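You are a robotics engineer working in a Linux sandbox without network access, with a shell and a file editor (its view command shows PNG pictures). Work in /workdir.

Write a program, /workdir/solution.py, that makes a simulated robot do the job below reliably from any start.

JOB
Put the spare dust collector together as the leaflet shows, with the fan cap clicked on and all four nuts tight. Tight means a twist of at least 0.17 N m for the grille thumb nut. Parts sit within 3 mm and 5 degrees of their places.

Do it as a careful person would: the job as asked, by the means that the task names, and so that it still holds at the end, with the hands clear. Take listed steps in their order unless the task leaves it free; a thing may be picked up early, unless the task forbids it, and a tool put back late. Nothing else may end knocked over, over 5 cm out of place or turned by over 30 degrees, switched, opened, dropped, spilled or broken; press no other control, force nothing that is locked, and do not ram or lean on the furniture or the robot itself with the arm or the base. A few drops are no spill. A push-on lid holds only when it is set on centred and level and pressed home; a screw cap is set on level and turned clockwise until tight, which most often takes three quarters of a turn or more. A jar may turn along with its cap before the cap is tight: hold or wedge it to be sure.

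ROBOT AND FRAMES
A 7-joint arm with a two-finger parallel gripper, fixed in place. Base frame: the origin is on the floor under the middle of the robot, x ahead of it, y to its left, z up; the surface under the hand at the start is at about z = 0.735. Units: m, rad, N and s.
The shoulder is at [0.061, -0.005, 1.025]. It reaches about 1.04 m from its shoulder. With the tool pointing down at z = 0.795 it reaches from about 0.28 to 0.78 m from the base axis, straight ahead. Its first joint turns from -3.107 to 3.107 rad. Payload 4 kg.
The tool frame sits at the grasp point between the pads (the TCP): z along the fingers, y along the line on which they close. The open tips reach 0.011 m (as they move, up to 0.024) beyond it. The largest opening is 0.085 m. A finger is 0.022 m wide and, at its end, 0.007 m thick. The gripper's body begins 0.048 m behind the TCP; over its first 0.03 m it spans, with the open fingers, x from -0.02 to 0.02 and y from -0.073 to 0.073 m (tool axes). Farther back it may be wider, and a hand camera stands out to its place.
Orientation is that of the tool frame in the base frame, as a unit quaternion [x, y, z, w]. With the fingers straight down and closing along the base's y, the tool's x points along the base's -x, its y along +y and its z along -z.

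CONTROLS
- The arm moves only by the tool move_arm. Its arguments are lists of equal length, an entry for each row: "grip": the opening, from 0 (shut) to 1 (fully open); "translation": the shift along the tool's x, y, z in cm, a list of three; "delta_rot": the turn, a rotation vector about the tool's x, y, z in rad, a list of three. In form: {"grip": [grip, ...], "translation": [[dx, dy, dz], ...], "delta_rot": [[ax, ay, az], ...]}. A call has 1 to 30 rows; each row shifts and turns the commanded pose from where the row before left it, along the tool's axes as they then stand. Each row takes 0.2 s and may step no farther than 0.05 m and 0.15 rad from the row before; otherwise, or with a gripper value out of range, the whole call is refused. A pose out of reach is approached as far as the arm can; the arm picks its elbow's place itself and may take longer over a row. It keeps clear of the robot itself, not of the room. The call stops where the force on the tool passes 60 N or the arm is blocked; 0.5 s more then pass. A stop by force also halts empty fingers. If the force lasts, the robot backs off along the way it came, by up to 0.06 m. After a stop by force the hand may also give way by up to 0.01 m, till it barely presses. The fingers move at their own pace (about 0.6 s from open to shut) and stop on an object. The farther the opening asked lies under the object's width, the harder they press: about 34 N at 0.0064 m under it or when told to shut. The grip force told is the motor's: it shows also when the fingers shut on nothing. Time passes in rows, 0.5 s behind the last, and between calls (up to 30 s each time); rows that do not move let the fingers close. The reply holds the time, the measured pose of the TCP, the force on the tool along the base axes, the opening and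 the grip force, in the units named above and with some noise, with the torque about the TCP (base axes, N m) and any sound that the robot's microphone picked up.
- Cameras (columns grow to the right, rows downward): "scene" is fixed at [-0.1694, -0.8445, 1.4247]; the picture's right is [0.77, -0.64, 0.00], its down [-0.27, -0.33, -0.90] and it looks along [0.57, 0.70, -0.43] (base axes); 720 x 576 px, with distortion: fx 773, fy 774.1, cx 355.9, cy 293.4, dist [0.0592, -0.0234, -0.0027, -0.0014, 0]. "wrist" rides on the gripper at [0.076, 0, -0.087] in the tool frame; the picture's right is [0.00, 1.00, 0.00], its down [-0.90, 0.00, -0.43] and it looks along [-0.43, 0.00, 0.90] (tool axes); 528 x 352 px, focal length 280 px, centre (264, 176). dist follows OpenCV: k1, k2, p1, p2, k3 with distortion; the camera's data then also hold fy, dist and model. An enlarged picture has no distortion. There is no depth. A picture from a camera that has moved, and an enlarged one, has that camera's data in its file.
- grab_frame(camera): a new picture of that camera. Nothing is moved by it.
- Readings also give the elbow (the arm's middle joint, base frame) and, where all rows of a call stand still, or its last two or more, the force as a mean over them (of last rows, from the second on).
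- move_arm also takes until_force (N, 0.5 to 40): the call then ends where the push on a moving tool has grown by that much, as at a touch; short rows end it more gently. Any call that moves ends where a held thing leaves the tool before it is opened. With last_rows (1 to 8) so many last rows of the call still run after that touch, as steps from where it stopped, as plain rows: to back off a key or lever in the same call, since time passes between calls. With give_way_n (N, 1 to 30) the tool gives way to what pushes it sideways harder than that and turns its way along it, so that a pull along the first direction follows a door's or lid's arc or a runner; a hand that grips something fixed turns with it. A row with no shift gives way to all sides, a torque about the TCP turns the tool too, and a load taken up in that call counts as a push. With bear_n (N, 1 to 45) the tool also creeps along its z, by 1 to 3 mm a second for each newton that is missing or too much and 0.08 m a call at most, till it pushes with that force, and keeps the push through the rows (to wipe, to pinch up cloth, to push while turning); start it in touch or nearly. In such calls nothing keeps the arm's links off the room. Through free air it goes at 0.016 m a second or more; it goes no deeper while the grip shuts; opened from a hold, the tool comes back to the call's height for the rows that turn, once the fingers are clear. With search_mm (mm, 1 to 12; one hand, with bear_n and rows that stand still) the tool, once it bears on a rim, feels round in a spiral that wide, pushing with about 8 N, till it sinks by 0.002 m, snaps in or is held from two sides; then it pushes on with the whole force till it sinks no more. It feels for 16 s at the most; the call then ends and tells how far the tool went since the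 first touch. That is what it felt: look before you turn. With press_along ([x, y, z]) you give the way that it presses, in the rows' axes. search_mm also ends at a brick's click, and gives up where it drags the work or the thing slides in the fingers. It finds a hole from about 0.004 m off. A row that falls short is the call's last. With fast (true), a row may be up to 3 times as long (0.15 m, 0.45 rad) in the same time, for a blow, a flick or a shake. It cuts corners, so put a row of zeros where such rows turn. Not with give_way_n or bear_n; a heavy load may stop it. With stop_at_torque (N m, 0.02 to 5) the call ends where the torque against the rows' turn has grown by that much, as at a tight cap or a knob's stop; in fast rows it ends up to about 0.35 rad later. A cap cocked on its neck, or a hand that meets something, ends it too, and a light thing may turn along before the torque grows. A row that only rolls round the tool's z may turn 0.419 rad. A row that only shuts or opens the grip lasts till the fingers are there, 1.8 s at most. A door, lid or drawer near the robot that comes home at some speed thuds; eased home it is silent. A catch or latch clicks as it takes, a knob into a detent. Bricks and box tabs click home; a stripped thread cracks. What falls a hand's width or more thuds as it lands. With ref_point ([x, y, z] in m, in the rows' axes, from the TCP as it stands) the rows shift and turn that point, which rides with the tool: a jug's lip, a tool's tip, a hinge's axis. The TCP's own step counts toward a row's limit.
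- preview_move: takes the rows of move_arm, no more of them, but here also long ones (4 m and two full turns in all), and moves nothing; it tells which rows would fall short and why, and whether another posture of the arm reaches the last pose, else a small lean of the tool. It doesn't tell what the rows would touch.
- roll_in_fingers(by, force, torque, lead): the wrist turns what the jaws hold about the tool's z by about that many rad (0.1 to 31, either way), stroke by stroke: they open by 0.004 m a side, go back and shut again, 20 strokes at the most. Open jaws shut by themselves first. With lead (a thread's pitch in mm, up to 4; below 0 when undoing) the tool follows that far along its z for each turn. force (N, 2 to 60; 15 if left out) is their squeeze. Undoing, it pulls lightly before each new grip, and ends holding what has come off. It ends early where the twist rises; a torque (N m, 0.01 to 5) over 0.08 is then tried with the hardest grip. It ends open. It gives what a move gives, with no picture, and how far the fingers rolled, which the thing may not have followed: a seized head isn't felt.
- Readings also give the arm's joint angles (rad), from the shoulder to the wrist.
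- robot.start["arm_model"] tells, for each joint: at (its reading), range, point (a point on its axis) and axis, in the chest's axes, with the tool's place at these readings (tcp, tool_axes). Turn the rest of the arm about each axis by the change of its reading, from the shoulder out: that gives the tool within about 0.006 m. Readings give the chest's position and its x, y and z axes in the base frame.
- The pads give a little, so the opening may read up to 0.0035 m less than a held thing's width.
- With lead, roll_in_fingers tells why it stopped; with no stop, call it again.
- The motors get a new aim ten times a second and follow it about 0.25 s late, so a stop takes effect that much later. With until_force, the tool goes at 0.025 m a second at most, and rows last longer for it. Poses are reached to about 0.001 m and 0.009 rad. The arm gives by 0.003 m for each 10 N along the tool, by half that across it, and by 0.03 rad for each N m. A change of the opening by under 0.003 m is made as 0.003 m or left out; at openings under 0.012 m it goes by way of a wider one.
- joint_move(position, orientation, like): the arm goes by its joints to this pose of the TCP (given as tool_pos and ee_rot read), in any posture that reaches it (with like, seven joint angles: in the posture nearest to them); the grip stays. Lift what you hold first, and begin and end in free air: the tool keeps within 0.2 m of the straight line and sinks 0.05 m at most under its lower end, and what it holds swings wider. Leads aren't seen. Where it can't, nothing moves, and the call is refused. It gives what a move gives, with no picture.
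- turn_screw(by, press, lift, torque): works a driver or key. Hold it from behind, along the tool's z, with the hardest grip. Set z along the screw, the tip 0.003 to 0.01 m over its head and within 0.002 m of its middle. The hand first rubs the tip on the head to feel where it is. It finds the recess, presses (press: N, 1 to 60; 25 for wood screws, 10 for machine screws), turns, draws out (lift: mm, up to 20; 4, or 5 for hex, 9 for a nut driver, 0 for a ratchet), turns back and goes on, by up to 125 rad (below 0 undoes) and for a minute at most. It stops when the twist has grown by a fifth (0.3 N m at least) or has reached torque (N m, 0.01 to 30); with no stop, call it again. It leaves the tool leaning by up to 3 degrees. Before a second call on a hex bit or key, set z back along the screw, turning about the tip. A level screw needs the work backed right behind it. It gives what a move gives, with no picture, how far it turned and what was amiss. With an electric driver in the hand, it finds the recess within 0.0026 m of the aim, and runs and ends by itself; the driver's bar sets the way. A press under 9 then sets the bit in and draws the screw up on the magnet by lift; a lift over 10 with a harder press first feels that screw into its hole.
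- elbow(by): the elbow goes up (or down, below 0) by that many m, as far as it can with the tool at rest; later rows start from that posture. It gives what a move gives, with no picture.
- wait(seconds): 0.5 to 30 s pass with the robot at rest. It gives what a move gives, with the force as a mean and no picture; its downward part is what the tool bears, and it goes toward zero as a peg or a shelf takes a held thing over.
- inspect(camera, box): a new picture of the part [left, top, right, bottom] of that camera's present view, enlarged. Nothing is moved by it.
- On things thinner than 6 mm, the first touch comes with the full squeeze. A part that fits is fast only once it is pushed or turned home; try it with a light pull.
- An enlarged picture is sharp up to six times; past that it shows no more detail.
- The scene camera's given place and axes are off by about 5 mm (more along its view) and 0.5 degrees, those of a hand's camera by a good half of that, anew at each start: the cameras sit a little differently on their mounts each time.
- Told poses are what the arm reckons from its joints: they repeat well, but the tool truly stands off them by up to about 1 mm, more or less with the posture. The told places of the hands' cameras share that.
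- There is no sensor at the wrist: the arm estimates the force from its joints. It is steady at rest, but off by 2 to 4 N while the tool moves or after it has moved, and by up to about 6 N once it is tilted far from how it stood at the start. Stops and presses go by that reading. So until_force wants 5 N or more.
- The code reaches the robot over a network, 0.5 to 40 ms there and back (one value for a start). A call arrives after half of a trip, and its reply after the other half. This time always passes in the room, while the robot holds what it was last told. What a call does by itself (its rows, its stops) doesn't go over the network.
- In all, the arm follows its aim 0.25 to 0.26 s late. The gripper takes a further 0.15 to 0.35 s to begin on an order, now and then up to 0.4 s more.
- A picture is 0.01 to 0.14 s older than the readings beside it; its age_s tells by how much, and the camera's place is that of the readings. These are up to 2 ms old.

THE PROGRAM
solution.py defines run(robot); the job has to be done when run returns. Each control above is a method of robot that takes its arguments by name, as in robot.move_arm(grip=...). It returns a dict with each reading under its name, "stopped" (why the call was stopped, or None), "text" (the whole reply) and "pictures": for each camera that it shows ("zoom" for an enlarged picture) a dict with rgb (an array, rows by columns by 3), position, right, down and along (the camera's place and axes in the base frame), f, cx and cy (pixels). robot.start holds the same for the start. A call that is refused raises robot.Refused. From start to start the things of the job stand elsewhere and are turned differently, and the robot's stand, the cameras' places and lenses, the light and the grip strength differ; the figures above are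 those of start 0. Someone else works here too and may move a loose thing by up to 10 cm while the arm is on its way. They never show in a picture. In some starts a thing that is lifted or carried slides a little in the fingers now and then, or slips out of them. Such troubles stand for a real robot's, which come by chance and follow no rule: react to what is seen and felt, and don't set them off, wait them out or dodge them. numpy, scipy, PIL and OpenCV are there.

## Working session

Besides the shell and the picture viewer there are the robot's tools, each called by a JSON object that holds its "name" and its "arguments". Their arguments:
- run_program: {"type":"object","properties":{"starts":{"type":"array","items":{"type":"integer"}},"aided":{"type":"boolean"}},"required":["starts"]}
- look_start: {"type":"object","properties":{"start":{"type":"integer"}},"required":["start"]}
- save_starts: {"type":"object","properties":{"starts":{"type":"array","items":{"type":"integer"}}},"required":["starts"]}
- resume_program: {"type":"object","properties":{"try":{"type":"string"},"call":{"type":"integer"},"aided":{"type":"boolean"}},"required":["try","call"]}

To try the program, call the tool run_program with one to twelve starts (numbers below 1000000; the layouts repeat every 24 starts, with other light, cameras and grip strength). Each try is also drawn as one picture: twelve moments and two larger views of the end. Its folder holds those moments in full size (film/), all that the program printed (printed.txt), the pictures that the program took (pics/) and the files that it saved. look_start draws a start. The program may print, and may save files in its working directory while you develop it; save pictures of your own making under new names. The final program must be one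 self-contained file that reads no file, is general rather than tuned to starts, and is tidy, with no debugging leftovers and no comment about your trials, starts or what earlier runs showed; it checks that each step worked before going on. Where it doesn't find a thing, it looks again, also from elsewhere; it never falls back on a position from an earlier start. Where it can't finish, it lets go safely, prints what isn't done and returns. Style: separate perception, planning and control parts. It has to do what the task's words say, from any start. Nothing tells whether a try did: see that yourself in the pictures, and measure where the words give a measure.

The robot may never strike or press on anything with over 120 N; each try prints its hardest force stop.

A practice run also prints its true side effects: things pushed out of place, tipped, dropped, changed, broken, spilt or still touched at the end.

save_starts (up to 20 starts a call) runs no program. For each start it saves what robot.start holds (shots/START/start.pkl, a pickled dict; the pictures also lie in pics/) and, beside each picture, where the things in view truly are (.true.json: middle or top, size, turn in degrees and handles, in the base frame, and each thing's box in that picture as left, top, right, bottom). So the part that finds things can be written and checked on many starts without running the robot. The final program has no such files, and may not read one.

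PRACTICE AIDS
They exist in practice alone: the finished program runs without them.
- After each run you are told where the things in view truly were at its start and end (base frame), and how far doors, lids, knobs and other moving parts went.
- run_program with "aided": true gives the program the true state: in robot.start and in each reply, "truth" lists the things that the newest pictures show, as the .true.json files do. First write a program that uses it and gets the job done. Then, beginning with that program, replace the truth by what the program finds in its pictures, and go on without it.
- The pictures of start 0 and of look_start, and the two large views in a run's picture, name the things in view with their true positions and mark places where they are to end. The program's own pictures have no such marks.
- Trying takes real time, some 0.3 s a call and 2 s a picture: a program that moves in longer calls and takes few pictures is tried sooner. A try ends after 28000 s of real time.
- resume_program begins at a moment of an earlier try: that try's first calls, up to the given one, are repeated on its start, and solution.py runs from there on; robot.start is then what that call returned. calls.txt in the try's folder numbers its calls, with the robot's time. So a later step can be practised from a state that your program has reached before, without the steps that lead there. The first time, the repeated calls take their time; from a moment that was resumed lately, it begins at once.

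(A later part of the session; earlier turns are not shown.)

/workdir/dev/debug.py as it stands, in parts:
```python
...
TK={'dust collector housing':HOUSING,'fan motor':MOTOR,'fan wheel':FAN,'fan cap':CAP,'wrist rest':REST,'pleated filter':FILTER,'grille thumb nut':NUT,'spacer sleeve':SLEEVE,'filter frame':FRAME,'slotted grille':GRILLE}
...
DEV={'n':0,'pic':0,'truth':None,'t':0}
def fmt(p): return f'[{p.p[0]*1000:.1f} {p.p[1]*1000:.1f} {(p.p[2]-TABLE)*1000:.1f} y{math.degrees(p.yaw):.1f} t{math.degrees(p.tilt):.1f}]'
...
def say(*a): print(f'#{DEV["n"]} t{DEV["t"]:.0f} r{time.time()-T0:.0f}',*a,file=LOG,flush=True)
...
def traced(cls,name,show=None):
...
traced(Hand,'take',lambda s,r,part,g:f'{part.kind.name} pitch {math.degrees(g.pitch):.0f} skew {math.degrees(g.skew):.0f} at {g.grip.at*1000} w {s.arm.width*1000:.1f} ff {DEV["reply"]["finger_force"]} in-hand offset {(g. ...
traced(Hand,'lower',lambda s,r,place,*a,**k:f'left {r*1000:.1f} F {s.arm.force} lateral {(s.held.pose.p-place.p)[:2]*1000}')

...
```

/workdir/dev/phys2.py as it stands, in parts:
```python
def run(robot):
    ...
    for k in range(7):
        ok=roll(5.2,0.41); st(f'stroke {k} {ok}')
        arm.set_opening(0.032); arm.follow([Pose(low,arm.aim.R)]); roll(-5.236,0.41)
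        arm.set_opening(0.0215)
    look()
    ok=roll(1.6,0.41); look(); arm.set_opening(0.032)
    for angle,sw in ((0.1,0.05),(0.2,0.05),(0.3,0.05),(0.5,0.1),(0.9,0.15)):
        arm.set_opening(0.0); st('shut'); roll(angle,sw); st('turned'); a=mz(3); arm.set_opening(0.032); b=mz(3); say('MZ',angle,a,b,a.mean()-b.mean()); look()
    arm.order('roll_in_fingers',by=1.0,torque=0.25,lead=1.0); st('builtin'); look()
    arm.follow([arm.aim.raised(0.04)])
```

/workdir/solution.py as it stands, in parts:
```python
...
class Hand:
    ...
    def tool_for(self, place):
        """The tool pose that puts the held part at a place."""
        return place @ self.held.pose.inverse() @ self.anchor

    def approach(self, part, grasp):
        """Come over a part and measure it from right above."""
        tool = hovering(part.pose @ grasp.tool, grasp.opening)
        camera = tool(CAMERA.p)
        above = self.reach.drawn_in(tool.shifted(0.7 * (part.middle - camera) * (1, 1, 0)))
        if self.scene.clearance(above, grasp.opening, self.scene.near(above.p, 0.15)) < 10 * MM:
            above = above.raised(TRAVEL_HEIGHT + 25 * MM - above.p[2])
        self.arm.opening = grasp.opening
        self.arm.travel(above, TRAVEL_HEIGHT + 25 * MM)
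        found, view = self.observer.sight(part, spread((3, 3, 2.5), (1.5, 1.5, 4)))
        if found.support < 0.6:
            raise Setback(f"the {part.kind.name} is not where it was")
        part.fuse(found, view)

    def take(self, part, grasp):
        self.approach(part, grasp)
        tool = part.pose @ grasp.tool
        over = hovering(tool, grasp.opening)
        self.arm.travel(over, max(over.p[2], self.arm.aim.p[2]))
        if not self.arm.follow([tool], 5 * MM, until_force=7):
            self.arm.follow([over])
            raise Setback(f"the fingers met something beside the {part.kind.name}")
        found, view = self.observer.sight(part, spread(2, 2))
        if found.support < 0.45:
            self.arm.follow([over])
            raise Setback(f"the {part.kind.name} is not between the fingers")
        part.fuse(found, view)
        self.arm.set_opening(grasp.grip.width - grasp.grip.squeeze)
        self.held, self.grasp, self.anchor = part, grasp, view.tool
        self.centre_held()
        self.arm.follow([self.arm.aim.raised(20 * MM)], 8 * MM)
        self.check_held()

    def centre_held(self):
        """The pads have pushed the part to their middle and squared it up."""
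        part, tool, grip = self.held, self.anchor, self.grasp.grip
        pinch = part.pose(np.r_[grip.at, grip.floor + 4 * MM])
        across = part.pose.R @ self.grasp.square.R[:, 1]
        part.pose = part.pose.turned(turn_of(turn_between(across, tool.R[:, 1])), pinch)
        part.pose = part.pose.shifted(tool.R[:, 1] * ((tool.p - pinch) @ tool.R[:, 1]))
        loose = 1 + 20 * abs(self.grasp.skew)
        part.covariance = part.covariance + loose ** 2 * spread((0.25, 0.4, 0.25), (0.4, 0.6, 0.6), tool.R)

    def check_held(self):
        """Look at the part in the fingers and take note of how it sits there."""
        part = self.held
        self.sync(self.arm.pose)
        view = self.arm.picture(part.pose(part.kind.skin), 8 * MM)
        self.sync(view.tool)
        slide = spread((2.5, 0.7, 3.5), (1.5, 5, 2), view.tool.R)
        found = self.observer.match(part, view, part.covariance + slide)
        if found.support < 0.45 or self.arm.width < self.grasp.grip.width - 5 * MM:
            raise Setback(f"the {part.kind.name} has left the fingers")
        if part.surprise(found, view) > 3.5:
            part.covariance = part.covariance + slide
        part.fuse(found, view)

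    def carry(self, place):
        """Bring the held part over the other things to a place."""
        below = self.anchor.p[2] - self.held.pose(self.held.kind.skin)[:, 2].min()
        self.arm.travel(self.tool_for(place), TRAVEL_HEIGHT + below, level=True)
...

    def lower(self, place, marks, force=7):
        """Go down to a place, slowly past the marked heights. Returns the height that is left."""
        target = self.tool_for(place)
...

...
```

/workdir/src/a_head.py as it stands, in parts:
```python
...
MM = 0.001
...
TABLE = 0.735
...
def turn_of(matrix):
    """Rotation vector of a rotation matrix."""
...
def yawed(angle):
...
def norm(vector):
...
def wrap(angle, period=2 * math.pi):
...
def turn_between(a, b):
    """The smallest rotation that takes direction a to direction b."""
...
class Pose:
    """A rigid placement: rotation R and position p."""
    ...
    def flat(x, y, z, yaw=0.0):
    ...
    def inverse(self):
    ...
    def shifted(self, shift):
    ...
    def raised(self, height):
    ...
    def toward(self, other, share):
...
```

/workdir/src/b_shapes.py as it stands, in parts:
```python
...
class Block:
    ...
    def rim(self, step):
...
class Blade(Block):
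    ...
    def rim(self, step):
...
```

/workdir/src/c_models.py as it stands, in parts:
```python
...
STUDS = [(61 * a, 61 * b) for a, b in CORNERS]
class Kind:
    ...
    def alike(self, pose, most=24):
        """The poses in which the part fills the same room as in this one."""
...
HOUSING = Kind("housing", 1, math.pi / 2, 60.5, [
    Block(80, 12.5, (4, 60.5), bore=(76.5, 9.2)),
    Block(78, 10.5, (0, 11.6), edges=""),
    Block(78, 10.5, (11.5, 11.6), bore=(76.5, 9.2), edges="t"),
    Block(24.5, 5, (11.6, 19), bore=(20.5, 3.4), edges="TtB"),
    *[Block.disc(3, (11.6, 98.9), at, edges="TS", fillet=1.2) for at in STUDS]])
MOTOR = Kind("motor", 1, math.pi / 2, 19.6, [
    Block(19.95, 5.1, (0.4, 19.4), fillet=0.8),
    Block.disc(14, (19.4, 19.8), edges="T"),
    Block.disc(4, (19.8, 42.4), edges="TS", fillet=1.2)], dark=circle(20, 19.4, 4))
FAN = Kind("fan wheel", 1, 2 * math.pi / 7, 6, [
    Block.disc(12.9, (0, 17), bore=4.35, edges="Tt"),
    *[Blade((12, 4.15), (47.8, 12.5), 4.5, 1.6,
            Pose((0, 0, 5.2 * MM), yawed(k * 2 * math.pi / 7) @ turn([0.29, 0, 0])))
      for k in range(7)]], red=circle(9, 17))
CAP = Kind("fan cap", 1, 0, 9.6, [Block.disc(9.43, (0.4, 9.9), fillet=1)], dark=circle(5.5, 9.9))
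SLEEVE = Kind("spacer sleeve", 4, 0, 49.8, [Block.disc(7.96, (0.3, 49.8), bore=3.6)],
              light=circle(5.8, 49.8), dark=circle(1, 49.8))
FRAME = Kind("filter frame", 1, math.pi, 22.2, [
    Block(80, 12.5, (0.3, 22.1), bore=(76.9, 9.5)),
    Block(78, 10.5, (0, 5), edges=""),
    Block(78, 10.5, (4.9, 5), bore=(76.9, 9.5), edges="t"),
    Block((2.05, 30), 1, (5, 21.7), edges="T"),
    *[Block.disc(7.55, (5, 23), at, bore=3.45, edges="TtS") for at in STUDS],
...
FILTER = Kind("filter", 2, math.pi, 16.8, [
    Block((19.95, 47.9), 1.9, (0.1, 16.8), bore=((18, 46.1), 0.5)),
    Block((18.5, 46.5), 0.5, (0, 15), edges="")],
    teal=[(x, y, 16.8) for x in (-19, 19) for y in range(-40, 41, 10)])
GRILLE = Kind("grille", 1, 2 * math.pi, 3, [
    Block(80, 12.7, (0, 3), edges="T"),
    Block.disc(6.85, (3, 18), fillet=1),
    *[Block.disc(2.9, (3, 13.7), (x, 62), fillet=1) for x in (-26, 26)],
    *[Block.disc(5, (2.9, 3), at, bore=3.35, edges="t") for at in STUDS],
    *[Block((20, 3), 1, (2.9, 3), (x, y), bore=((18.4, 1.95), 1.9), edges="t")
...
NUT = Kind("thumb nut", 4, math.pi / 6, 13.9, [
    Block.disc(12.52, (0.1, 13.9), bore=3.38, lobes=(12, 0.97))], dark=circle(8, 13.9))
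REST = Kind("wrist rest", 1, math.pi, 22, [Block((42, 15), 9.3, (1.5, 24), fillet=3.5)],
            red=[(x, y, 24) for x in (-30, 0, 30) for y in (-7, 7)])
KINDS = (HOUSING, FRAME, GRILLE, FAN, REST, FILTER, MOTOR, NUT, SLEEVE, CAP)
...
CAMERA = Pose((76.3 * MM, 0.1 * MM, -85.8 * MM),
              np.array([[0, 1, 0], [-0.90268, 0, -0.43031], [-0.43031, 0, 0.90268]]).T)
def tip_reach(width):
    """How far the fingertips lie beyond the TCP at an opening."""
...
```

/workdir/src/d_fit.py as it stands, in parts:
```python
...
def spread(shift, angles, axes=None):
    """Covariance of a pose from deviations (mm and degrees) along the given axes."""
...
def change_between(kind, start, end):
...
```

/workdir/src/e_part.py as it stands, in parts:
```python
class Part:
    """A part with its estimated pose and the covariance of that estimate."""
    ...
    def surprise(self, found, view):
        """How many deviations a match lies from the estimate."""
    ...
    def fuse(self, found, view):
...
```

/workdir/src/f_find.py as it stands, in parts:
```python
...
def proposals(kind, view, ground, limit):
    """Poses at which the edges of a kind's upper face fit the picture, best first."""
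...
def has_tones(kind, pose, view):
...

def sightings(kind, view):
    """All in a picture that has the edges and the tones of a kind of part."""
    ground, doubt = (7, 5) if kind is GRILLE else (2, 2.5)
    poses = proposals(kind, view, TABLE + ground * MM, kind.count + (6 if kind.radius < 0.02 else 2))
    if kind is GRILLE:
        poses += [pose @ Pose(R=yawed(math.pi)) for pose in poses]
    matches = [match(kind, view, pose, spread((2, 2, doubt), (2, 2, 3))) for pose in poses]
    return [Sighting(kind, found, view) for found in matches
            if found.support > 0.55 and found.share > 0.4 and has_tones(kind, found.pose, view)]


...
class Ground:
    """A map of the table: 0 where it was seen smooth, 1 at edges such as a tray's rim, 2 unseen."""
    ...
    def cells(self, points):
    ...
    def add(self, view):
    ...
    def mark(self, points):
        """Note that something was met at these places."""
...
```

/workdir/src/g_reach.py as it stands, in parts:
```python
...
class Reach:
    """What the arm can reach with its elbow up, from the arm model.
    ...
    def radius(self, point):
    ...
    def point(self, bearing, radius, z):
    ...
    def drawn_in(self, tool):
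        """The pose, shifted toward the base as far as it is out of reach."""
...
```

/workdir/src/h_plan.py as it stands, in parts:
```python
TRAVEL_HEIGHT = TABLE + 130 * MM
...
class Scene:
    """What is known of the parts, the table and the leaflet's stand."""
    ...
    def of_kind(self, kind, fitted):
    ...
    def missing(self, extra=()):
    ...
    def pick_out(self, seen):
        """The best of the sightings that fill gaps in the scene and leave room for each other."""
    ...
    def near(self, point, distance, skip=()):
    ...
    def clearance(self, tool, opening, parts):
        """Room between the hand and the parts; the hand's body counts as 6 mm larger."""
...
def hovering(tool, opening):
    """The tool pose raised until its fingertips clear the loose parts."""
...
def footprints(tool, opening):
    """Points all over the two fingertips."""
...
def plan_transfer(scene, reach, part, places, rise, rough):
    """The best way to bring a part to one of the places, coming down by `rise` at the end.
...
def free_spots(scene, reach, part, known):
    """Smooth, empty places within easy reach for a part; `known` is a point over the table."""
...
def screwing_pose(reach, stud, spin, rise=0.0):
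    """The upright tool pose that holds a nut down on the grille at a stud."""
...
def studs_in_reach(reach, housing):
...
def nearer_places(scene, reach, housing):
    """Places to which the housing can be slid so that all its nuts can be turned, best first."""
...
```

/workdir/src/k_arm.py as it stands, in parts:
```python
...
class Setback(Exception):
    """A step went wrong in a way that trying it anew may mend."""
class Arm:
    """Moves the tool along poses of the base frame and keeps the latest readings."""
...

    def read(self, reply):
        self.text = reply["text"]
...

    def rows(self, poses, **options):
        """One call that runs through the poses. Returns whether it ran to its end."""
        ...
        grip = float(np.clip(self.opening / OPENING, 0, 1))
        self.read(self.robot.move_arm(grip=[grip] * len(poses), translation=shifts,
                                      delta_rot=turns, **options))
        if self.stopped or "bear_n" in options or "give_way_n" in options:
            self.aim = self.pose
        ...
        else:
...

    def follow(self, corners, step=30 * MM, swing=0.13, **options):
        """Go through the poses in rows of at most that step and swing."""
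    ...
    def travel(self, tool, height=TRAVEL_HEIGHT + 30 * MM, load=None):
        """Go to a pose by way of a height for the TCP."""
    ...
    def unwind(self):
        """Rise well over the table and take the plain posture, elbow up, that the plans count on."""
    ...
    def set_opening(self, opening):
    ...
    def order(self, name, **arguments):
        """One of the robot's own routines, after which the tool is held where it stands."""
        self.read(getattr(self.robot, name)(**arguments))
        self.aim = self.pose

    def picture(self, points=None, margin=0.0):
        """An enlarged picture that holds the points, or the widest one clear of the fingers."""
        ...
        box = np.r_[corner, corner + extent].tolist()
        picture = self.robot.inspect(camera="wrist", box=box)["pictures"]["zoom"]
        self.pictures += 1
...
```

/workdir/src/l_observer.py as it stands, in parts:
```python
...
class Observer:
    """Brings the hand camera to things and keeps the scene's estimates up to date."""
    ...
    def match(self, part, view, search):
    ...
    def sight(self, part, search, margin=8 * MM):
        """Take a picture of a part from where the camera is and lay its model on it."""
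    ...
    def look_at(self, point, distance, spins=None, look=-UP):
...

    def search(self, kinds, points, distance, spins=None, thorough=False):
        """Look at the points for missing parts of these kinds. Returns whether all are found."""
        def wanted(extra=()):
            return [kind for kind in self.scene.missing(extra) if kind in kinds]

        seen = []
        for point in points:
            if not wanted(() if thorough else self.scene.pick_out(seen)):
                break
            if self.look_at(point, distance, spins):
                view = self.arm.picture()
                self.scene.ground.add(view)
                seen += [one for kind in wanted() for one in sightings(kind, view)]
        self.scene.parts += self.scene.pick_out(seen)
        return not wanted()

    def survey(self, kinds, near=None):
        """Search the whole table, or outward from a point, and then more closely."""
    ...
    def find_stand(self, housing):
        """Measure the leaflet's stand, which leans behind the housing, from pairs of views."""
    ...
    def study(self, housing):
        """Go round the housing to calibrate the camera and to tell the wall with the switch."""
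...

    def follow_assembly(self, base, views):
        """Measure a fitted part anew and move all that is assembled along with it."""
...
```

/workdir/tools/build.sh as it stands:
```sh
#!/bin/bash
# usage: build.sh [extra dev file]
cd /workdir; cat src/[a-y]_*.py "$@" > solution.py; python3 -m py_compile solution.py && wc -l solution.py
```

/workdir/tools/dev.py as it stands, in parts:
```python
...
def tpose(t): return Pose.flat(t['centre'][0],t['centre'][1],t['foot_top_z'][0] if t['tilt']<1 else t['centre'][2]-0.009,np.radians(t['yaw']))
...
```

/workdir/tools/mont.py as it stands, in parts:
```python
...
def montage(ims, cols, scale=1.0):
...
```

```bash
cd /workdir && grep "take" runs/011_start19/log.txt | cut -c1-100; python3 - <<'EOF'
p='/workdir/src/f_find.py'; s=open(p).read()
s=s.replace('''def sightings(kind, view):
    """All in a picture that has the edges and the tones of a kind of part."""
    ground, doubt = (7, 5) if kind is GRILLE else (2, 2.5)
''','''def resting(kind, shift, height=2.5):
    """Covariance of a part that lies on the table, a tray or, if it is wide, partly on a rim."""
    tilt = 2.0 if kind.radius > 40 * MM else 0.4
    return spread((shift, shift, height), (tilt, tilt, 4))


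def sightings(kind, view):
    """All in a picture that has the edges and the tones of a kind of part."""
    ground, doubt = (7, 5) if kind is GRILLE else (2, 2.5)
    least = {CAP: 0.87, REST: 0.8, MOTOR: 0.65}.get(kind, 0.57)
''')
s=s.replace('''match(kind, view, pose, spread((2, 2, doubt), (2, 2, 3))) for pose''','''match(kind, view, pose, resting(kind, 2, doubt)) for pose''')
s=s.replace("if found.support > 0.55 and found.share > 0.4","if found.support > least and found.share > 0.4")
open(p,'w').write(s)

p='/workdir/src/l_observer.py'; s=open(p).read()
s=s.replace('''            if not wanted(() if thorough else self.scene.pick_out(seen)):
                break
            if self.look_at(point, distance, spins):
                view = self.arm.picture()
                self.scene.ground.add(view)
                seen += [one for kind in wanted() for one in sightings(kind, view)]
        self.scene.parts += self.scene.pick_out(seen)
        return not wanted()
''','''            if wanted() and self.look_at(point, distance, spins):
                view = self.arm.picture()
                self.scene.ground.add(view)
                seen += [one for kind in wanted() for one in sightings(kind, view)]
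                while not thorough and (chosen := self.scene.pick_out(seen)):
                    seen.remove(chosen[0])
                    if self.confirm(chosen[0]):
                        self.scene.parts.append(chosen[0])
        self.scene.parts += self.scene.pick_out(seen)
        return not wanted()
''')
s=s.replace('''        def wanted(extra=()):
            return [kind for kind in self.scene.missing(extra) if kind in kinds]
''','''        def wanted():
            return [kind for kind in self.scene.missing() if kind in kinds]
''')
s=s.replace('''    def search(self, kinds''','''    def confirm(self, part):
        """Whether a closer look shows the part where it is thought to be."""
        if not self.look_at(part.middle, 0.2 + part.kind.radius):
            return False
        part.covariance = resting(part.kind, 4, 3)
        found, view = self.sight(part, part.covariance, 12 * MM)
        if found.support < 0.6 or not has_tones(part.kind, found.pose, view):
            return False
        part.fuse(found, view)
        return True

    def search(self, kinds''')
a=s.index('    def follow_assembly(')
s=s[:a]+'''    def move_assembly(self, base, before):
        """Move all that is fitted along with one of its parts."""
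        motion = base.pose @ before.inverse()
        for part in self.scene.parts:
            if part.fitted and part is not base:
                part.carry(motion)

    def follow_assembly(self, base, anew=True):
        """Measure a fitted part, and so the whole assembly. Returns whether it showed."""
        if anew:
            base.covariance = spread((3, 3, 0.5), (0.15, 0.15, 2))
        before = base.pose
        found, view = self.sight(base, spread((3, 3, 1.5), (0.5, 0.5, 2)), 5 * MM)
        if found.support < 0.55 or found.share < 0.05:
            return False
        base.fuse(found, view)
        self.move_assembly(base, before)
        return True

    def seek_assembly(self, sync):
        """Find the assembly by its topmost wide part after it has been moved."""
        top = [part for kind in (HOUSING, FRAME, GRILLE) for part in self.scene.of_kind(kind, True)][-1]
        before = top.pose
        for spin in (1.3, -1.3, 0.0):
            if not self.look_at(top.middle, 0.4, [spin]):
                continue
            sync(self.arm.pose)
            view = self.arm.picture(top.pose(top.kind.skin), 0.1)
            inside = [(part.kind, before.inverse() @ part.pose) for part in self.scene.parts
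                      if part.fitted and part is not top]
            guesses = [Pose(pose.p, yawed(before.yaw + wrap(pose.yaw - before.yaw, math.pi / 2)))
                       for pose in proposals(top.kind, view, before.p[2], 3)]
            found = max((match(top.kind, view, guess, spread((2, 2, 1), (0.3, 0.3, 3)),
                               [(kind, guess @ pose) for kind, pose in inside])
                         for guess in [before, *guesses]), key=lambda found: found.support)
            if found.support > 0.6 and found.share > 0.2:
                top.pose = Pose.flat(*found.pose.p[:2], before.p[2], found.pose.yaw)
                self.move_assembly(top, before)
                return
        raise Setback("the housing is not to be seen")
'''
open(p,'w').write(s)
EOF
cat > src/m_hand.py <<'EOF'


STROKE_SPIN = 2.6


class Hand:
    """Takes parts, carries them, sets them down and turns nuts."""

    def __init__(self, arm, scene, observer):
        self.arm, self.reach, self.scene, self.observer = arm, arm.reach, scene, observer
        self.held = self.grasp = self.anchor = self.origin = None

    def sync(self, tool):
        """Move the held part along with the tool."""
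        if self.held is not None:
            self.held.carry(tool @ self.anchor.inverse())
            self.anchor = tool

    def tool_for(self, place):
        """The tool pose that puts the held part at a place."""
        return place @ self.held.pose.inverse() @ self.anchor

    def approach(self, part, grasp):
        """Come over a part and measure it from right above."""
        tool = hovering(part.pose @ grasp.tool, grasp.opening)
        above = self.reach.drawn_in(tool.shifted(0.7 * (part.middle - tool(CAMERA.p)) * (1, 1, 0)))
        others = self.scene.near(above.p, 0.15)
        if min(self.scene.clearance(above.toward(tool, share), grasp.opening, others)
               for share in (0.0, 0.3, 0.6)) < 10 * MM:
            above = self.reach.drawn_in(above.raised(TRAVEL_HEIGHT + 25 * MM - above.p[2]))
        self.arm.opening = grasp.opening
        self.arm.travel(above)
        part.covariance = resting(part.kind, 3)
        found, view = self.observer.sight(part, part.covariance)
        if found.support < 0.6:
            raise Setback(f"the {part.kind.name} is not where it was")
        part.fuse(found, view)

    def take(self, part, grasp):
        self.approach(part, grasp)
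        tool = part.pose @ grasp.tool
        over = hovering(tool, grasp.opening)
        self.arm.travel(over, max(over.p[2], self.arm.aim.p[2]))
        if not self.arm.follow([tool], 5 * MM, until_force=7):
            self.scene.ground.mark(footprints(tool, grasp.opening))
            raise Setback(f"the fingers met something beside the {part.kind.name}")
        found, view = self.observer.sight(part, part.covariance + resting(part.kind, 2, 1))
        if found.support < 0.45:
            raise Setback(f"the {part.kind.name} is not between the fingers")
        part.fuse(found, view)
        self.arm.set_opening(grasp.grip.width - grasp.grip.squeeze)
        self.held, self.grasp, self.anchor, self.origin = part, grasp, view.tool, tool
        self.centre_held()

    def centre_held(self):
        """The pads have pushed the part to their middle and squared it up."""
        part, tool, grip = self.held, self.anchor, self.grasp.grip
        pinch = part.pose(np.r_[grip.at, grip.floor + 4 * MM])
        across = part.pose.R @ self.grasp.square.R[:, 1]
        part.pose = part.pose.turned(turn_of(turn_between(across, tool.R[:, 1])), pinch)
        part.pose = part.pose.shifted(tool.R[:, 1] * ((tool.p - pinch) @ tool.R[:, 1]))
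        loose = 1 + 20 * abs(self.grasp.skew)
        part.covariance = part.covariance + loose ** 2 * spread((0.25, 0.4, 0.25), (0.4, 0.6, 0.6), tool.R)

    def lift(self):
        self.arm.follow([self.arm.aim.raised(20 * MM)], 8 * MM)
        self.check_held()

    def check_held(self):
        """Look at the part in the fingers and take note of how it sits there."""
        part = self.held
        self.sync(self.arm.pose)
        view = self.arm.picture(part.pose(part.kind.skin), 8 * MM)
        self.sync(view.tool)
        for scale in (1, 2.5):
            slide = scale ** 2 * spread((2.5, 0.7, 3.5), (1.5, 5, 2), view.tool.R)
            found = self.observer.match(part, view, part.covariance + slide)
            if found.support > 0.6:
                break
        if found.support < 0.45 or self.arm.width < self.grasp.grip.width - 5 * MM:
            raise Setback(f"the {part.kind.name} has left the fingers")
        if part.surprise(found, view) > 3.5:
            part.covariance = part.covariance + slide
        part.fuse(found, view)

    def carry(self, place):
        """Bring the held part over the other things to a place."""
        skin = self.held.pose(self.held.kind.skin)
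        try:
            self.arm.travel(self.tool_for(place), TRAVEL_HEIGHT + self.anchor.p[2] - skin[:, 2].min(),
                            self.anchor.inverse()(skin))
        finally:
            self.sync(self.arm.pose)

    def move(self, place):
        """Bring the held part straight to a place nearby."""
        arrived = self.arm.follow([self.reach.drawn_in(self.tool_for(place))], 15 * MM, 0.08)
        self.sync(self.arm.pose)
        if not arrived:
            raise Setback(f"the {self.held.kind.name} was stopped on its way")

    def lower(self, place, marks, force=7):
        """Go down to a place, slowly past the marked heights. Returns the height that is left."""
        target = self.tool_for(place)
        height, poses = self.arm.aim.p[2] - target.p[2], []
        while height > -1.5 * MM:
            slow = any(-4 * MM < height - mark < 7 * MM for mark in marks)
            height = max(height - (1.5 if slow else 5) * MM, -1.5 * MM)
            poses.append(target.raised(height))
        self.arm.follow(poses, until_force=force)
        self.sync(self.arm.pose)
        return self.arm.pose.p[2] - target.p[2]

    def let_go(self):
        self.arm.set_opening(self.grasp.grip.width + 6 * MM)
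        self.held = None
        self.rise(60 * MM)

    def rise(self, height):
        self.arm.follow([self.reach.drawn_in(self.arm.aim.raised(share * height))
                         for share in (0.15, 0.35, 0.65, 1.0)])

    def put_back(self):
        """Set what the fingers may still hold down where it was taken."""
        if self.held is not None and self.arm.width > self.arm.opening + 0.6 * MM:
            self.carry((self.origin @ self.anchor.inverse() @ self.held.pose).raised(30 * MM))
            self.arm.follow([self.origin], 2 * MM, until_force=7)
            self.sync(self.arm.pose)
            self.let_go()
        self.held = None

    def click(self, place):
        """Press the held cap home, at last with the shut fingertips. Returns whether it clicked."""
        self.arm.heard = ""
        for force in (22, 38):
            if not self.arm.heard:
                self.arm.follow([self.tool_for(place.raised(-(2 + 0.35 * force) * MM))], MM, until_force=force)
        self.let_go()
        if not self.arm.heard:
            top = place((0, 0, CAP.height))
            tool = Pose(top - self.arm.aim.R[:, 2] * tip_reach(0), self.arm.aim.R)
            self.arm.set_opening(0)
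            self.arm.follow([tool.raised(10 * MM)])
            self.arm.follow([tool.raised(-4 * MM)], MM, until_force=8)
            self.arm.follow([self.arm.aim.raised(-15 * MM)], MM)
            self.rise(75 * MM)
        return bool(self.arm.heard)

    def roll(self, angle, swing=0.41):
        """Turn the tool about its own axis, clockwise from above for an angle over 0."""
        count = math.ceil(abs(angle) / swing)
        if not self.arm.rows([self.arm.aim @ Pose(R=yawed(angle * (k + 1) / count)) for k in range(count)]):
            raise Setback("the hand was stopped in its turn")

    def straddle(self, stud):
        """Come down with open fingers round the nut on a stud."""
        self.arm.opening = 36 * MM
        self.arm.travel(self.reach.drawn_in(screwing_pose(self.reach, stud, STROKE_SPIN, 25 * MM)))

    def run_down(self, stud, strokes):
        """Turn a nut with a light grip, which slips once the nut is down."""
        if not self.arm.follow([screwing_pose(self.reach, stud, STROKE_SPIN, MM)], 4 * MM, until_force=7):
            raise Setback("the fingers met something beside the nut")
        for _ in range(strokes):
            self.arm.set_opening(21.5 * MM)
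            self.arm.follow([screwing_pose(self.reach, stud, STROKE_SPIN)])
            self.roll(2 * STROKE_SPIN)
            self.arm.set_opening(32 * MM)
            self.arm.follow([screwing_pose(self.reach, stud, -STROKE_SPIN, MM)])
            self.roll(-2 * STROKE_SPIN)

    def tighten(self, stud):
        """Give a nut a last twist with the hardest grip. Returns whether that met the torque."""
        self.arm.follow([screwing_pose(self.reach, stud, STROKE_SPIN)])
        self.arm.set_opening(0)
        self.roll(0.4, 0.1)
        self.arm.set_opening(32 * MM)
        self.arm.order("roll_in_fingers", by=0.6, torque=0.24, lead=1.0)
        self.arm.opening = 36 * MM
        return "rose to the torque" in self.arm.text
EOF
cat > src/p_job.py <<'EOF'


# =============================================================================
# The job
# =============================================================================

TRIES = 5


class Failure(Exception):
    """The job cannot be taken any further."""


class Seat:
    """Where the leaflet puts a part: at a point of its base part (sizes in mm).

    Counted from there, the part is brought to the height `rise`, first meets the assembly at
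    `entry` and is let go at `short`.
    """

    def __init__(self, kind, base, at, rise, entry, short=0.0):
        self.kind, self.base, self.at = kind, base, Pose(np.array(at) * MM)
        self.rise, self.entry, self.short = rise * MM, entry * MM, short * MM
        self.part, self.done = None, False


def leaflet():
    return [Seat(MOTOR, HOUSING, (0, 0, 11.5), 30, 7.5),
            Seat(FAN, MOTOR, (0, 0, 20), 40, 23),
            Seat(CAP, MOTOR, (0, 0, 37), 25, 6),
            *[Seat(SLEEVE, HOUSING, (x, y, 11.5), 100, 87.5, 15.5) for x, y in STUDS],
            Seat(FRAME, HOUSING, (0, 0, 61.5), 50, 37.5),
            *[Seat(FILTER, FRAME, (x, 0, 5), 45, 5) for x in (-36, 36)],
            Seat(GRILLE, FRAME, (0, 0, 23), 27, 14.5),
            *[Seat(NUT, GRILLE, (x, y, 3), 24, 11.5, 6.3) for x, y in STUDS],
            Seat(REST, GRILLE, (0, 62, 3), 25, 10.7)]


class Job:
    """Takes the leaflet's steps in their order and tries a step anew after a setback."""

    def __init__(self, robot):
        self.scene = Scene()
        self.arm = Arm(robot, self.scene)
        self.reach, self.start = self.arm.reach, self.arm.pose.p
        self.observer = Observer(self.arm, self.scene)
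        self.hand = Hand(self.arm, self.scene, self.observer)
        self.seats = leaflet()
        self.part = None

    def do(self):
        self.arm.unwind()
        self.attempt(self.find_housing)
        self.attempt(self.find_parts)
        self.attempt(self.bring_housing_near)
        for seat in self.seats:
            self.attempt(self.fit, seat)
            if seat.kind is NUT:
                self.attempt(self.screw, seat)
            seat.done = True

    def attempt(self, step, *arguments):
        for left in reversed(range(TRIES)):
            try:
                self.recover()
                step(*arguments)
                self.part = None
                return
            except Setback as setback:
                if not left:
                    raise Failure(str(setback)) from setback

    def recover(self):
        """After a setback, free the hand and find the part that it was working on."""
        part = self.part
        if part is None:
            return
        self.hand.put_back()
        self.hand.rise(max(0.0, TRAVEL_HEIGHT + 30 * MM - self.arm.pose.p[2]))
        self.arm.set_opening(50 * MM)
        if part.fitted:
            self.observer.seek_assembly(self.hand.sync)
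        elif part in self.scene.parts and not self.observer.confirm(part):
            self.scene.parts.remove(part)
            self.observer.survey([part.kind], part.middle)
        self.part = None

    def fitted(self, kind):
        return self.scene.of_kind(kind, True)[0]

    def place_of(self, seat):
        return self.fitted(seat.base).pose @ seat.at

    def find_housing(self):
        self.scene.parts = []
        if not self.observer.survey([HOUSING], self.reach.point(0.15, 0.57, TABLE)):
            raise Failure("the housing was not found")
        housing = self.scene.parts[0]
        self.observer.study(housing)
        housing.fitted = True
        self.observer.find_stand(housing)

    def find_parts(self):
        self.scene.ground = Ground()
        self.observer.survey(KINDS)

    def bring_housing_near(self):
        """Slide the housing toward the base if a nut could not be turned where it stands."""
        housing = self.fitted(HOUSING)
        if studs_in_reach(self.reach, housing.pose):
            return
        self.part = housing
        places = nearer_places(self.scene, self.reach, housing)[:3]
        transfers = (plan_transfer(self.scene, self.reach, housing, [place], 0.0, True) for place in places)
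        transfer = next(filter(None, transfers), None)
        if transfer is None:
            raise Failure("the housing cannot be brought within reach")
        self.hand.take(housing, transfer.grasp)
        self.arm.follow([self.hand.tool_for(transfer.place)], 4 * MM, 0.03, until_force=20)
        self.hand.sync(self.arm.pose)
        housing.pose = Pose.flat(*housing.pose.p[:2], TABLE, housing.pose.yaw)
        self.hand.let_go()
        self.observer.seek_assembly(self.hand.sync)
        if not studs_in_reach(self.reach, housing.pose):
            raise Setback("the housing is still too far off")

    def choose(self, seat):
        """The loose part to take for a seat and how, after bringing one nearer if need be."""
        if not self.scene.of_kind(seat.kind, False) and not self.observer.survey([seat.kind]):
            raise Failure(f"no {seat.kind.name} was found")
        for _ in range(3):
            places = seat.kind.alike(self.place_of(seat).raised(seat.short), 12)
            plans = [(part, plan_transfer(self.scene, self.reach, part, places, seat.rise - seat.short, False))
                     for part in self.scene.of_kind(seat.kind, False)]
            plans = [plan for plan in plans if plan[1] is not None]
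            if plans:
                return min(plans, key=lambda plan: plan[1].cost)
            self.fetch(seat.kind)
        raise Failure(f"the {seat.kind.name} cannot be taken")

    def fetch(self, kind):
        """Set a part down on a free spot, where it can be taken squarely."""
        for part in self.scene.of_kind(kind, False):
            spots = free_spots(self.scene, self.reach, part, self.start)[:2]
            places = [Pose.flat(*spot, k * math.pi / 6) for spot in spots for k in range(12)]
            transfer = plan_transfer(self.scene, self.reach, part, places, 60 * MM, True)
            if transfer is not None:
                break
        else:
            raise Failure(f"the {kind.name} is out of reach")
        self.part = part
        self.hand.take(part, transfer.grasp)
        self.hand.lift()
        self.hand.carry(transfer.place.raised(30 * MM))
        self.hand.check_held()
        self.hand.move(transfer.place.raised(15 * MM))
        self.hand.lower(transfer.place, [0.0, 4 * MM])
        self.hand.let_go()
        part.pose = Pose.flat(*part.pose.p[:2], TABLE + 2 * MM, part.pose.yaw)

    def measure_seat(self, seat):
        """Measure the assembly from over a seat, looking past a wide part on both sides."""
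        base, part = self.fitted(seat.base), self.hand.held
        if part is None or part.kind.radius < 80 * MM:
            return self.observer.follow_assembly(base)
        seen, middle = False, part.pose
        for side in (-1, 1):
            self.hand.move(middle.shifted(side * 55 * MM * self.arm.aim.R[:, 1] * (1, 1, 0)))
            seen |= self.observer.follow_assembly(base, not seen)
        return seen

    def fit(self, seat):
        part, transfer = self.choose(seat)
        self.part = part
        turned = self.place_of(seat).raised(seat.short).inverse() @ transfer.place

        def place(height):
            return self.place_of(seat).raised(height) @ turned

        self.hand.take(part, transfer.grasp)
        self.hand.lift()
        clear = max(seat.rise, TABLE + 111 * MM - place(0).p[2])
        for _ in range(3):
            self.hand.carry(place(clear))
            self.hand.check_held()
            if self.measure_seat(seat):
                break
            self.observer.seek_assembly(self.hand.sync)
        else:
            raise Setback(f"the seat of the {seat.kind.name} does not show")
        self.hand.move(place(clear))
        if clear > seat.rise + 5 * MM:
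            self.hand.move(place(seat.rise))
            self.measure_seat(seat)
        self.insert(seat, place)
        if seat.kind is not CAP:
            self.hand.let_go()
        elif not self.hand.click(place(0)):
            raise Setback("the fan cap did not click")
        self.check_fitted(seat, part)

    def insert(self, seat, place):
        """Lower the held part into its seat; where it catches, look again and try beside that."""
        slack = (4 if seat.kind is CAP else 2.2) * MM
        marks = [seat.entry - seat.short, 0.0]
        for offset in np.array([(0, 0), (0, 0), (1, 0), (-0.5, 0.87), (-0.5, -0.87)]) * 1.1 * MM:
            self.hand.move(place(seat.entry + 7 * MM).shifted(np.r_[offset, 0]))
            left = self.hand.lower(place(seat.short).shifted(np.r_[offset, 0]), marks)
            if left < slack:
                return
            self.hand.move(self.hand.held.pose.raised(seat.rise - seat.short - left))
            self.hand.check_held()
            self.measure_seat(seat)
            self.hand.move(place(seat.rise))
        raise Setback(f"the {seat.kind.name} does not go into its seat")

    def check_fitted(self, seat, part):
        """Look whether the part that was let go lies in its seat."""
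        height = seat.short if seat.kind is NUT else 0.0
        place = self.place_of(seat).raised(height)
        part.pose = place @ Pose(R=yawed(wrap(part.pose.yaw - place.yaw, seat.kind.period or math.tau)))
        part.covariance = spread((0.7, 0.7, 2.5), (0.7, 0.7, 2))
        for again in (False, True):
            if again and not self.observer.look_at(part.middle, 0.18 + part.kind.radius):
                break
            found, view = self.observer.sight(part, part.covariance)
            if found.support > 0.5 and norm(change_between(part.kind, part.pose, found.pose)[:3]) < 3 * MM:
                part.covariance = spread(0.5, 0.4)
                part.fuse(found, view)
                part.fitted, seat.part = True, part
                return
        raise Setback(f"the {seat.kind.name} does not lie in its seat")

    def screw(self, seat):
        """Run a nut down its stud and tighten it."""
        nut = self.part = seat.part
        for strokes in (8, 2, 3, 7):
            self.hand.straddle(self.place_of(seat).p)
            if not self.measure_seat(seat):
                raise Setback("the grille does not show")
            self.hand.run_down(self.place_of(seat).p, strokes)
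            self.measure_seat(seat)
            nut.pose = self.place_of(seat).raised(2 * MM)
            found, _ = self.observer.sight(nut, spread((0.4, 0.4, 3), (0.4, 0.4, 10)))
            down = found.support > 0.5 and found.pose.p[2] - self.place_of(seat).p[2] < 1.5 * MM
            tight = down and self.hand.tighten(self.place_of(seat).p)
            self.hand.rise(25 * MM)
            if tight:
                nut.pose = self.place_of(seat)
                return
        raise Setback("a nut does not get tight")

    def withdraw(self):
        """Put down whatever is held and take the hand clear of the work."""
        try:
            self.hand.put_back()
            self.arm.set_opening(max(self.arm.opening, 36 * MM))
            self.arm.unwind()
        except Setback as setback:
            print(f"The hand could not be cleared: {setback}.")


def run(robot):
    job = Job(robot)
    try:
        job.do()
    except Failure as failure:
        print(f"Stopped because {failure}.")
    job.withdraw()
    left = [seat.kind.name for seat in job.seats if not seat.done]
    print(f"Not done: {', '.join(left)}." if left else "The dust collector is assembled.")
EOF
python3 - <<'EOF'
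p='/workdir/src/k_arm.py'; s=open(p).read()
s=s.replace('''        self.read(self.robot.move_arm(grip=[grip] * len(poses), translation=shifts,
                                      delta_rot=turns, **options))
''','''        self.read(self.call("move_arm", grip=[grip] * len(poses), translation=shifts,
                            delta_rot=turns, **options))
''')
s=s.replace('''    def read(self, reply):''','''    def call(self, name, **arguments):
        try:
            return getattr(self.robot, name)(**arguments)
        except self.robot.Refused as refusal:
            raise Setback(f"the robot refused a call ({refusal})") from refusal

    def read(self, reply):''')
s=s.replace("self.read(getattr(self.robot, name)(**arguments))","self.read(self.call(name, **arguments))")
s=s.replace('self.robot.inspect(camera="wrist", box=box)','self.call("inspect", camera="wrist", box=box)')
open(p,'w').write(s)

p='/workdir/dev/debug.py'; s=open(p).read()
s=s.replace('''traced(Hand,'lower',''','''def truth_near(kind,p):
    c=[t for t in DEV['truth'] or [] if TK.get(t['name']) is kind]
    if not c: return ''
    t=min(c,key=lambda t:norm(np.array(t['centre'])-p)); return f"TRUE {np.array(t['centre'])*1000-(0,0,735)} foot {t['foot_top_z'][0]*1000-735:.0f} yaw {t['yaw']} tilt {t['tilt']}"
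traced(Job,'fit',lambda s,r,seat:f'DONE {seat.kind.name} {fmt(seat.part.pose)} '+truth_near(seat.kind,seat.part.middle))
traced(Job,'screw',lambda s,r,seat:f'DONE {fmt(s.fitted(HOUSING).pose)} '+truth_near(NUT,seat.part.middle)+' '+truth_near(HOUSING,seat.part.middle))
traced(Job,'fetch',lambda s,r,kind:f'{fmt(s.part.pose)}')
traced(Job,'find_housing',lambda s,r:f'{fmt(s.fitted(HOUSING).pose)} mount {s.arm.mount.p*1000} stand {s.scene.stand and (s.scene.stand.place.p,s.scene.stand.half,np.degrees(s.scene.stand.place.tilt))}')
traced(Job,'find_parts',lambda s,r:(pickle.dump(dict(parts=[(p.kind.name,p.pose.p,p.pose.R) for p in s.scene.parts],ground=s.scene.ground.map,stand=s.scene.stand and (s.scene.stand.place.p,s.scene.stand.place.R,s.scene.stand.half)),open('scene.pkl','wb')),' '.join(f'{p.kind.name[-4:]}{fmt(p.pose)}' for p in s.scene.parts))[1])
traced(Job,'bring_housing_near',lambda s,r:fmt(s.fitted(HOUSING).pose))
traced(Observer,'seek_assembly'); traced(Observer,'confirm',lambda s,r,p:f'{r} {p.kind.name} {fmt(p.pose)} '+truth_near(p.kind,p.middle)); traced(Hand,'put_back'); traced(Arm,'unwind',lambda s,r:f'{s.joints}')
traced(Hand,'click',lambda s,r,p:f'{r}'); traced(Hand,'tighten',lambda s,r,p:f'{r}'); traced(Hand,'run_down',lambda s,r,*a:f'q {s.arm.joints}')
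traced(Hand,'roll',lambda s,r,a,*b:f'{a:.1f} F {s.arm.force} Mz {s.arm.moment[2]:.2f} w {s.arm.width*1000:.1f} ff {DEV["reply"]["finger_force"]}')
_run=run
def run(robot):
    try: _run(robot)
    except Exception:
        import traceback; say('CRASH',traceback.format_exc()); print('CRASH')
traced(Hand,'lower',''')
open(p,'w').write(s)
EOF
tools/build.sh dev/debug.py
```

```text
#18 t28 r45 take motor pitch 0 skew 0 at [0. 0.] w 40.1 ff 29.7 in-hand offset [ 0.1  -0.71 -0.22] [
#36 t48 r89 take fan wheel pitch 0 skew 0 at [0. 0.] w 25.6 ff 30.0 in-hand offset [ 0.24 -1.47 -0.7
#54 t68 r135 take fan cap pitch 0 skew 0 at [0. 0.] w 18.8 ff 30.0 in-hand offset [ 0.23  0.14 -2.32
#75 t92 r187 take spacer sleeve pitch 0 skew 0 at [0. 0.] w 16.0 ff 27.3 in-hand offset [-0.13 -0.16
#93 t114 r226 take spacer sleeve pitch 9 skew 0 at [0. 0.] w 16.0 ff 25.7 in-hand offset [ 0.17 -0.0
#111 t136 r267 take spacer sleeve pitch 0 skew 0 at [0. 0.] w 16.0 ff 26.6 in-hand offset [-0.03 -0.
#129 t157 r304 take spacer sleeve pitch 0 skew 0 at [0. 0.] w 16.0 ff 26.4 in-hand offset [-0.22  0.
#147 t180 r345 take filter frame pitch 18 skew 0 at [0. 0.] w 4.0 ff 35.1 in-hand offset [ 0.21 -0.4
#168 t206 r395 take filter pitch 0 skew 0 at [0. 0.] w 40.1 ff 18.1 in-hand offset [0.17 0.02 0.6 ] 
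#186 t230 r450 take filter pitch 0 skew 0 at [0. 0.] w 40.1 ff 17.4 in-hand offset [-0.17  0.08 -0.3
#204 t255 r516 take grille pitch 4 skew 0 at [0. 0.] w 14.1 ff 32.3 in-hand offset [ 0.36  0.14 -0.9
#225 t279 r588 take wrist rest pitch 15 skew -5 at [0. 0.] w 30.8 ff 33.3 in-hand offset [ 0.72 -0.3
#238 t298 r628 take wrist rest pitch 0 skew 0 at [0. 0.] w 30.0 ff 30.1 in-hand offset [-0.06  0.18 
#256 t319 r680 take thumb nut pitch 0 skew 0 at [0. 0.] w 24.9 ff 29.2 in-hand offset [ 0.33  0.71 -
2023 solution.py
```

```bash
cd /workdir && python3 - <<'EOF'
p='/workdir/src/m_hand.py'; s=open(p).read()
s=s.replace('''    def tool_for(self, place):''','''    def holds(self):
        """Whether something keeps the fingers from closing as far as they were told to."""
        return self.held is not None and self.arm.width > (self.grasp.grip.width + self.arm.opening) / 2

    def tool_for(self, place):''')
s=s.replace("if found.support < 0.45 or self.arm.width < self.grasp.grip.width - 5 * MM:","if found.support < 0.45 or not self.holds():")
s=s.replace("if self.held is not None and self.arm.width > self.arm.opening + 0.6 * MM:","if self.holds():")
open(p,'w').write(s)
EOF
cat > tools/t_plan.py <<'EOF'
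exec(open('/workdir/tools/dev.py').read())
def truth(s):
    f=sorted(glob.glob(f'/workdir/shots/{s}/pics/*scene*.true.json'))[0]
    T=json.load(open(f)); return T['things'] if isinstance(T,dict) else T
for s in map(int,sys.argv[1:]):
    st=pickle.load(open(f'/workdir/shots/{s}/start.pkl','rb')); reach=Reach(st); sc=Scene()
    sc.parts=[Part(TK[t['name']],tpose(t),spread(1,1)) for t in truth(s)]; sc.ground.map[:]=0
    f=f'runs/017_start{s}/scene.pkl'
    if os.path.exists(f): sc.ground.map=pickle.load(open(f,'rb'))['ground']
    H=sc.of_kind(HOUSING,False)[0]; H.fitted=True; out=[]; t0=time.time()
    J=Job.__new__(Job); J.scene=sc; J.reach=reach; J.start=np.array(st['tool_pos'])
    if not studs_in_reach(reach,H.pose):
        P=nearer_places(sc,reach,H); T=plan_transfer(sc,reach,H,P[:1],0,True)
        out.append(f'DRAG {(P[0].p-H.pose.p)[:2]*1000} {np.degrees(wrap(P[0].yaw-H.pose.yaw)):.0f} '+(f'p{np.degrees(T.grasp.pitch):.0f} {T.grasp.grip.at*1000}' if T else 'NONE')); H.pose=P[0]
    def fetch(kind):
        for part in sc.of_kind(kind,False):
            spots=free_spots(sc,reach,part,J.start)[:2]
            T=plan_transfer(sc,reach,part,[Pose.flat(*spot,k*math.pi/6) for spot in spots for k in range(12)],0.06,True)
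            if T: break
        else: raise Failure(f'NONE({len(spots)} spots)')
        out.append(f'[p{np.degrees(T.grasp.pitch):.0f} sk{np.degrees(T.grasp.skew):.0f} at{T.grasp.grip.at[0]*1000:.0f},{T.grasp.grip.at[1]*1000:.0f} r{reach.radius(T.place.p):.2f}]'); part.pose=T.place
    J.fetch=fetch
    for seat in leaflet():
        c=sc.of_kind(seat.kind,False)
        if not c: out.append('?'); continue
        try: part,T=J.choose(seat); out.append(f'{seat.kind.name[-4:]}{np.degrees(T.grasp.pitch):.0f}')
        except Failure as e: out.append(f'{seat.kind.name[-4:]} {e}'); part=c[0]
        part.pose=J.place_of(seat); part.fitted=True
    print(s,' '.join(out),f'{time.time()-t0:.0f}s',flush=True)
EOF
(python3 tools/t_plan.py $(seq 0 11) > /tmp/a.txt 2>&1 &  python3 tools/t_plan.py $(seq 12 23) > /tmp/b.txt 2>&1; wait); cat /tmp/a.txt /tmp/b.txt | cut -c1-420
```

```text
0 otor0 heel9  cap4 eeve0 eeve0 eeve2 eeve6 [p55 sk0 at0,0 r0.48] rame0 lter0 lter18 ille2  nut0  nut0  nut0 ? [p41 sk-5 at0,0 r0.48] rest0 3s
1 otor0 heel4  cap0 eeve0 eeve0 eeve0 eeve0 [p37 sk0 at0,0 r0.52] rame0 lter0 lter9 ille0  nut0  nut0  nut0 ? rest NONE(0 spots) 2s
2 otor0 heel4  cap6 eeve0 eeve0 eeve0 eeve4 [p37 sk0 at0,0 r0.62] rame0 lter0 lter0 ille0  nut0  nut0  nut0 ? [p33 sk-5 at0,0 r0.48] rest0 2s
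3 otor9 heel2  cap0 eeve0 eeve0 eeve0 eeve4 [p15 sk0 at35,-78 r0.36] rame0 lter0 lter0 ille6  nut0  nut0  nut0 ? [p18 sk-10 at0,0 r0.38] rest0 2s
4 DRAG [-26.75 -11.2 ] 0 p0 [ 0.  78.2] otor2 heel15  cap0 eeve2 eeve0 eeve0 eeve6 [p29 sk0 at0,0 r0.42] rame0 lter0 lter0 ille9  nut0  nut0  nut0 ? [p18 sk-20 at0,0 r0.52] rest0 5s
5 otor0 heel0  cap0 eeve0 eeve0 eeve2 eeve4 rame25 lter0 lter6 ille9  nut0  nut0  nut0 ? [p45 sk0 at0,0 r0.48] rest0 2s
6 otor0 heel0  cap0 eeve0 eeve0 eeve0 eeve4 rame25 lter0 lter0 ille9  nut0  nut0  nut0 ? [p45 sk0 at0,0 r0.48] rest0 2s
7 otor0 heel4  cap0 eeve0 eeve0 eeve0 eeve0 [p37 sk0 at0,0 r0.48] rame0 lter0 lter9 ille0  nut0  nut0  nut0 ? [p33 sk-5 at0,0 r0.50] rest0 2s
8 otor0 heel0  cap0 eeve0 eeve0 eeve6 eeve15 rame6 lter0 lter0 [p29 sk0 at0,0 r0.42] ille0  nut0  nut0  nut0 ? rest21 3s
9 DRAG [-45.93 -19.76] 0 p0 [ 0.  78.2] otor0 heel2  cap0 eeve0 eeve0 eeve6 eeve12 rame21 lter0 lter0 [p29 sk0 at0,0 r0.48] ille0  nut0  nut0  nut0 ? [p2 sk-15 at0,0 r0.48] rest0 4s
10 otor0 heel6  cap0 eeve0 eeve0 eeve0 eeve2 [p37 sk0 at0,0 r0.48] rame0 lter0 lter12 ille6  nut0  nut0  nut0 ? [p45 sk-5 at0,0 r0.48] rest0 2s
11 otor0 heel9  cap0 eeve0 eeve0 eeve0 eeve0 [p55 sk0 at0,0 r0.54] rame0 lter0 lter9 ille4  nut0  nut0  nut0 ? rest NONE(0 spots) 2s
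12 otor0 heel2  cap0 eeve0 eeve0 eeve2 eeve4 [p33 sk8 at0,-20 r0.40] rame0 lter0 [p29 sk-5 at0,0 r0.38] lter0 ille12  nut0  nut0  nut0 ? rest NONE(0 spots) 4s
13 otor0 heel4  cap0 eeve0 eeve0 eeve0 eeve0 [p37 sk0 at0,0 r0.48] rame0 lter0 lter9 ille0  nut0  nut0  nut NONE(2 spots) ? [p33 sk-5 at0,0 r0.48] rest0 6s
14 otor0 heel0  cap0 eeve0 eeve0 eeve0 eeve4 rame25 lter0 lter0 ille6  nut0  nut0  nut0 ? [p45 sk0 at0,0 r0.50] rest0 2s
15 otor4 heel2  cap0 eeve0 eeve0 eeve0 eeve0 [p33 sk0 at0,-20 r0.38] rame0 lter0 lter0 ille0  nut0  nut0  nut4 ? [p33 sk-5 at0,0 r0.62] [p0 sk-10 at0,0 r0.62] rest0 3s
16 otor0 heel15  cap0 eeve0 eeve0 eeve0 eeve4 rame NONE(0 spots) lter0 lter0 ille0  nut0  nut0  nut0 ? rest NONE(0 spots) 4s
17 otor0 heel0  cap0 eeve0 eeve0 eeve0 eeve6 rame25 lter0 lter0 ille6  nut0  nut0  nut0 ? [p45 sk0 at0,0 r0.62] rest0 2s
18 DRAG [-46.34 -31.44] 0 p0 [  0.  -78.2] otor0 heel4  cap0 eeve0 eeve0 eeve9 eeve-2 [p33 sk0 at0,0 r0.42] rame0 lter0 lter9 ille12  nut0  nut0  nut0 ? [p9 sk-20 at0,0 r0.42] rest0 9s
19 otor0 heel0  cap0 eeve0 eeve0 eeve0 eeve9 rame18 lter0 lter0 ille4  nut0  nut0  nut0 ? [p37 sk0 at0,0 r0.44] rest0 2s
20 DRAG [-32.21 -20.16] 0 p0 [ 0.  78.2] otor4 heel25  cap0 eeve0 eeve0 eeve2 eeve4 [p50 sk-4 at35,-78 r0.48] rame0 lter0 lter0 ille0  nut0  nut0  nut4 ? [p50 sk-15 at0,0 r0.48] rest0 2s
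21 otor0 heel0  cap0 eeve0 eeve0 eeve0 eeve4 rame25 lter0 lter0 ille0  nut0  nut0  nut0 ? [p25 sk-5 at0,0 r0.38] rest0 2s
22 otor0 heel15  cap0 eeve0 eeve0 eeve0 eeve0 [p33 sk0 at78,-35 r0.62] rame0 lter0 [p45 sk0 at0,0 r0.62] lter0 ille0  nut0  nut0  nut0 ? [p29 sk-15 at0,0 r0.38] rest0 2s
23 otor0 heel0  cap0 eeve0 eeve0 eeve0 eeve0 rame12 lter0 lter0 ille18  nut0  nut0  nut0 ? [p50 sk0 at0,0 r0.62] rest0 2s
```

```bash
cd /workdir && python3 - <<'EOF'
exec(open('/workdir/tools/dev.py').read())
K={k.name:k for k in KINDS}; ims=[]
for s in (16,12,9,18):
    D=pickle.load(open(f'runs/017_start{s}/scene.pkl','rb')); g=Ground(); g.map=D['ground']
    im=cv2.cvtColor(np.array([255,0,150],np.uint8)[g.map],cv2.COLOR_GRAY2BGR)
    for n,p,R in D['parts']:
        r,c=g.cells(Pose(p,R)(K[n].skin)); im[r,c]=(0,0,255)
    ims.append(np.ascontiguousarray(im[200:950,50:].transpose(1,0,2)[::-1,::-1]))
cv2.imwrite('view/s.png',montage(ims,2,1))
EOF
```

```text
(no output)
```

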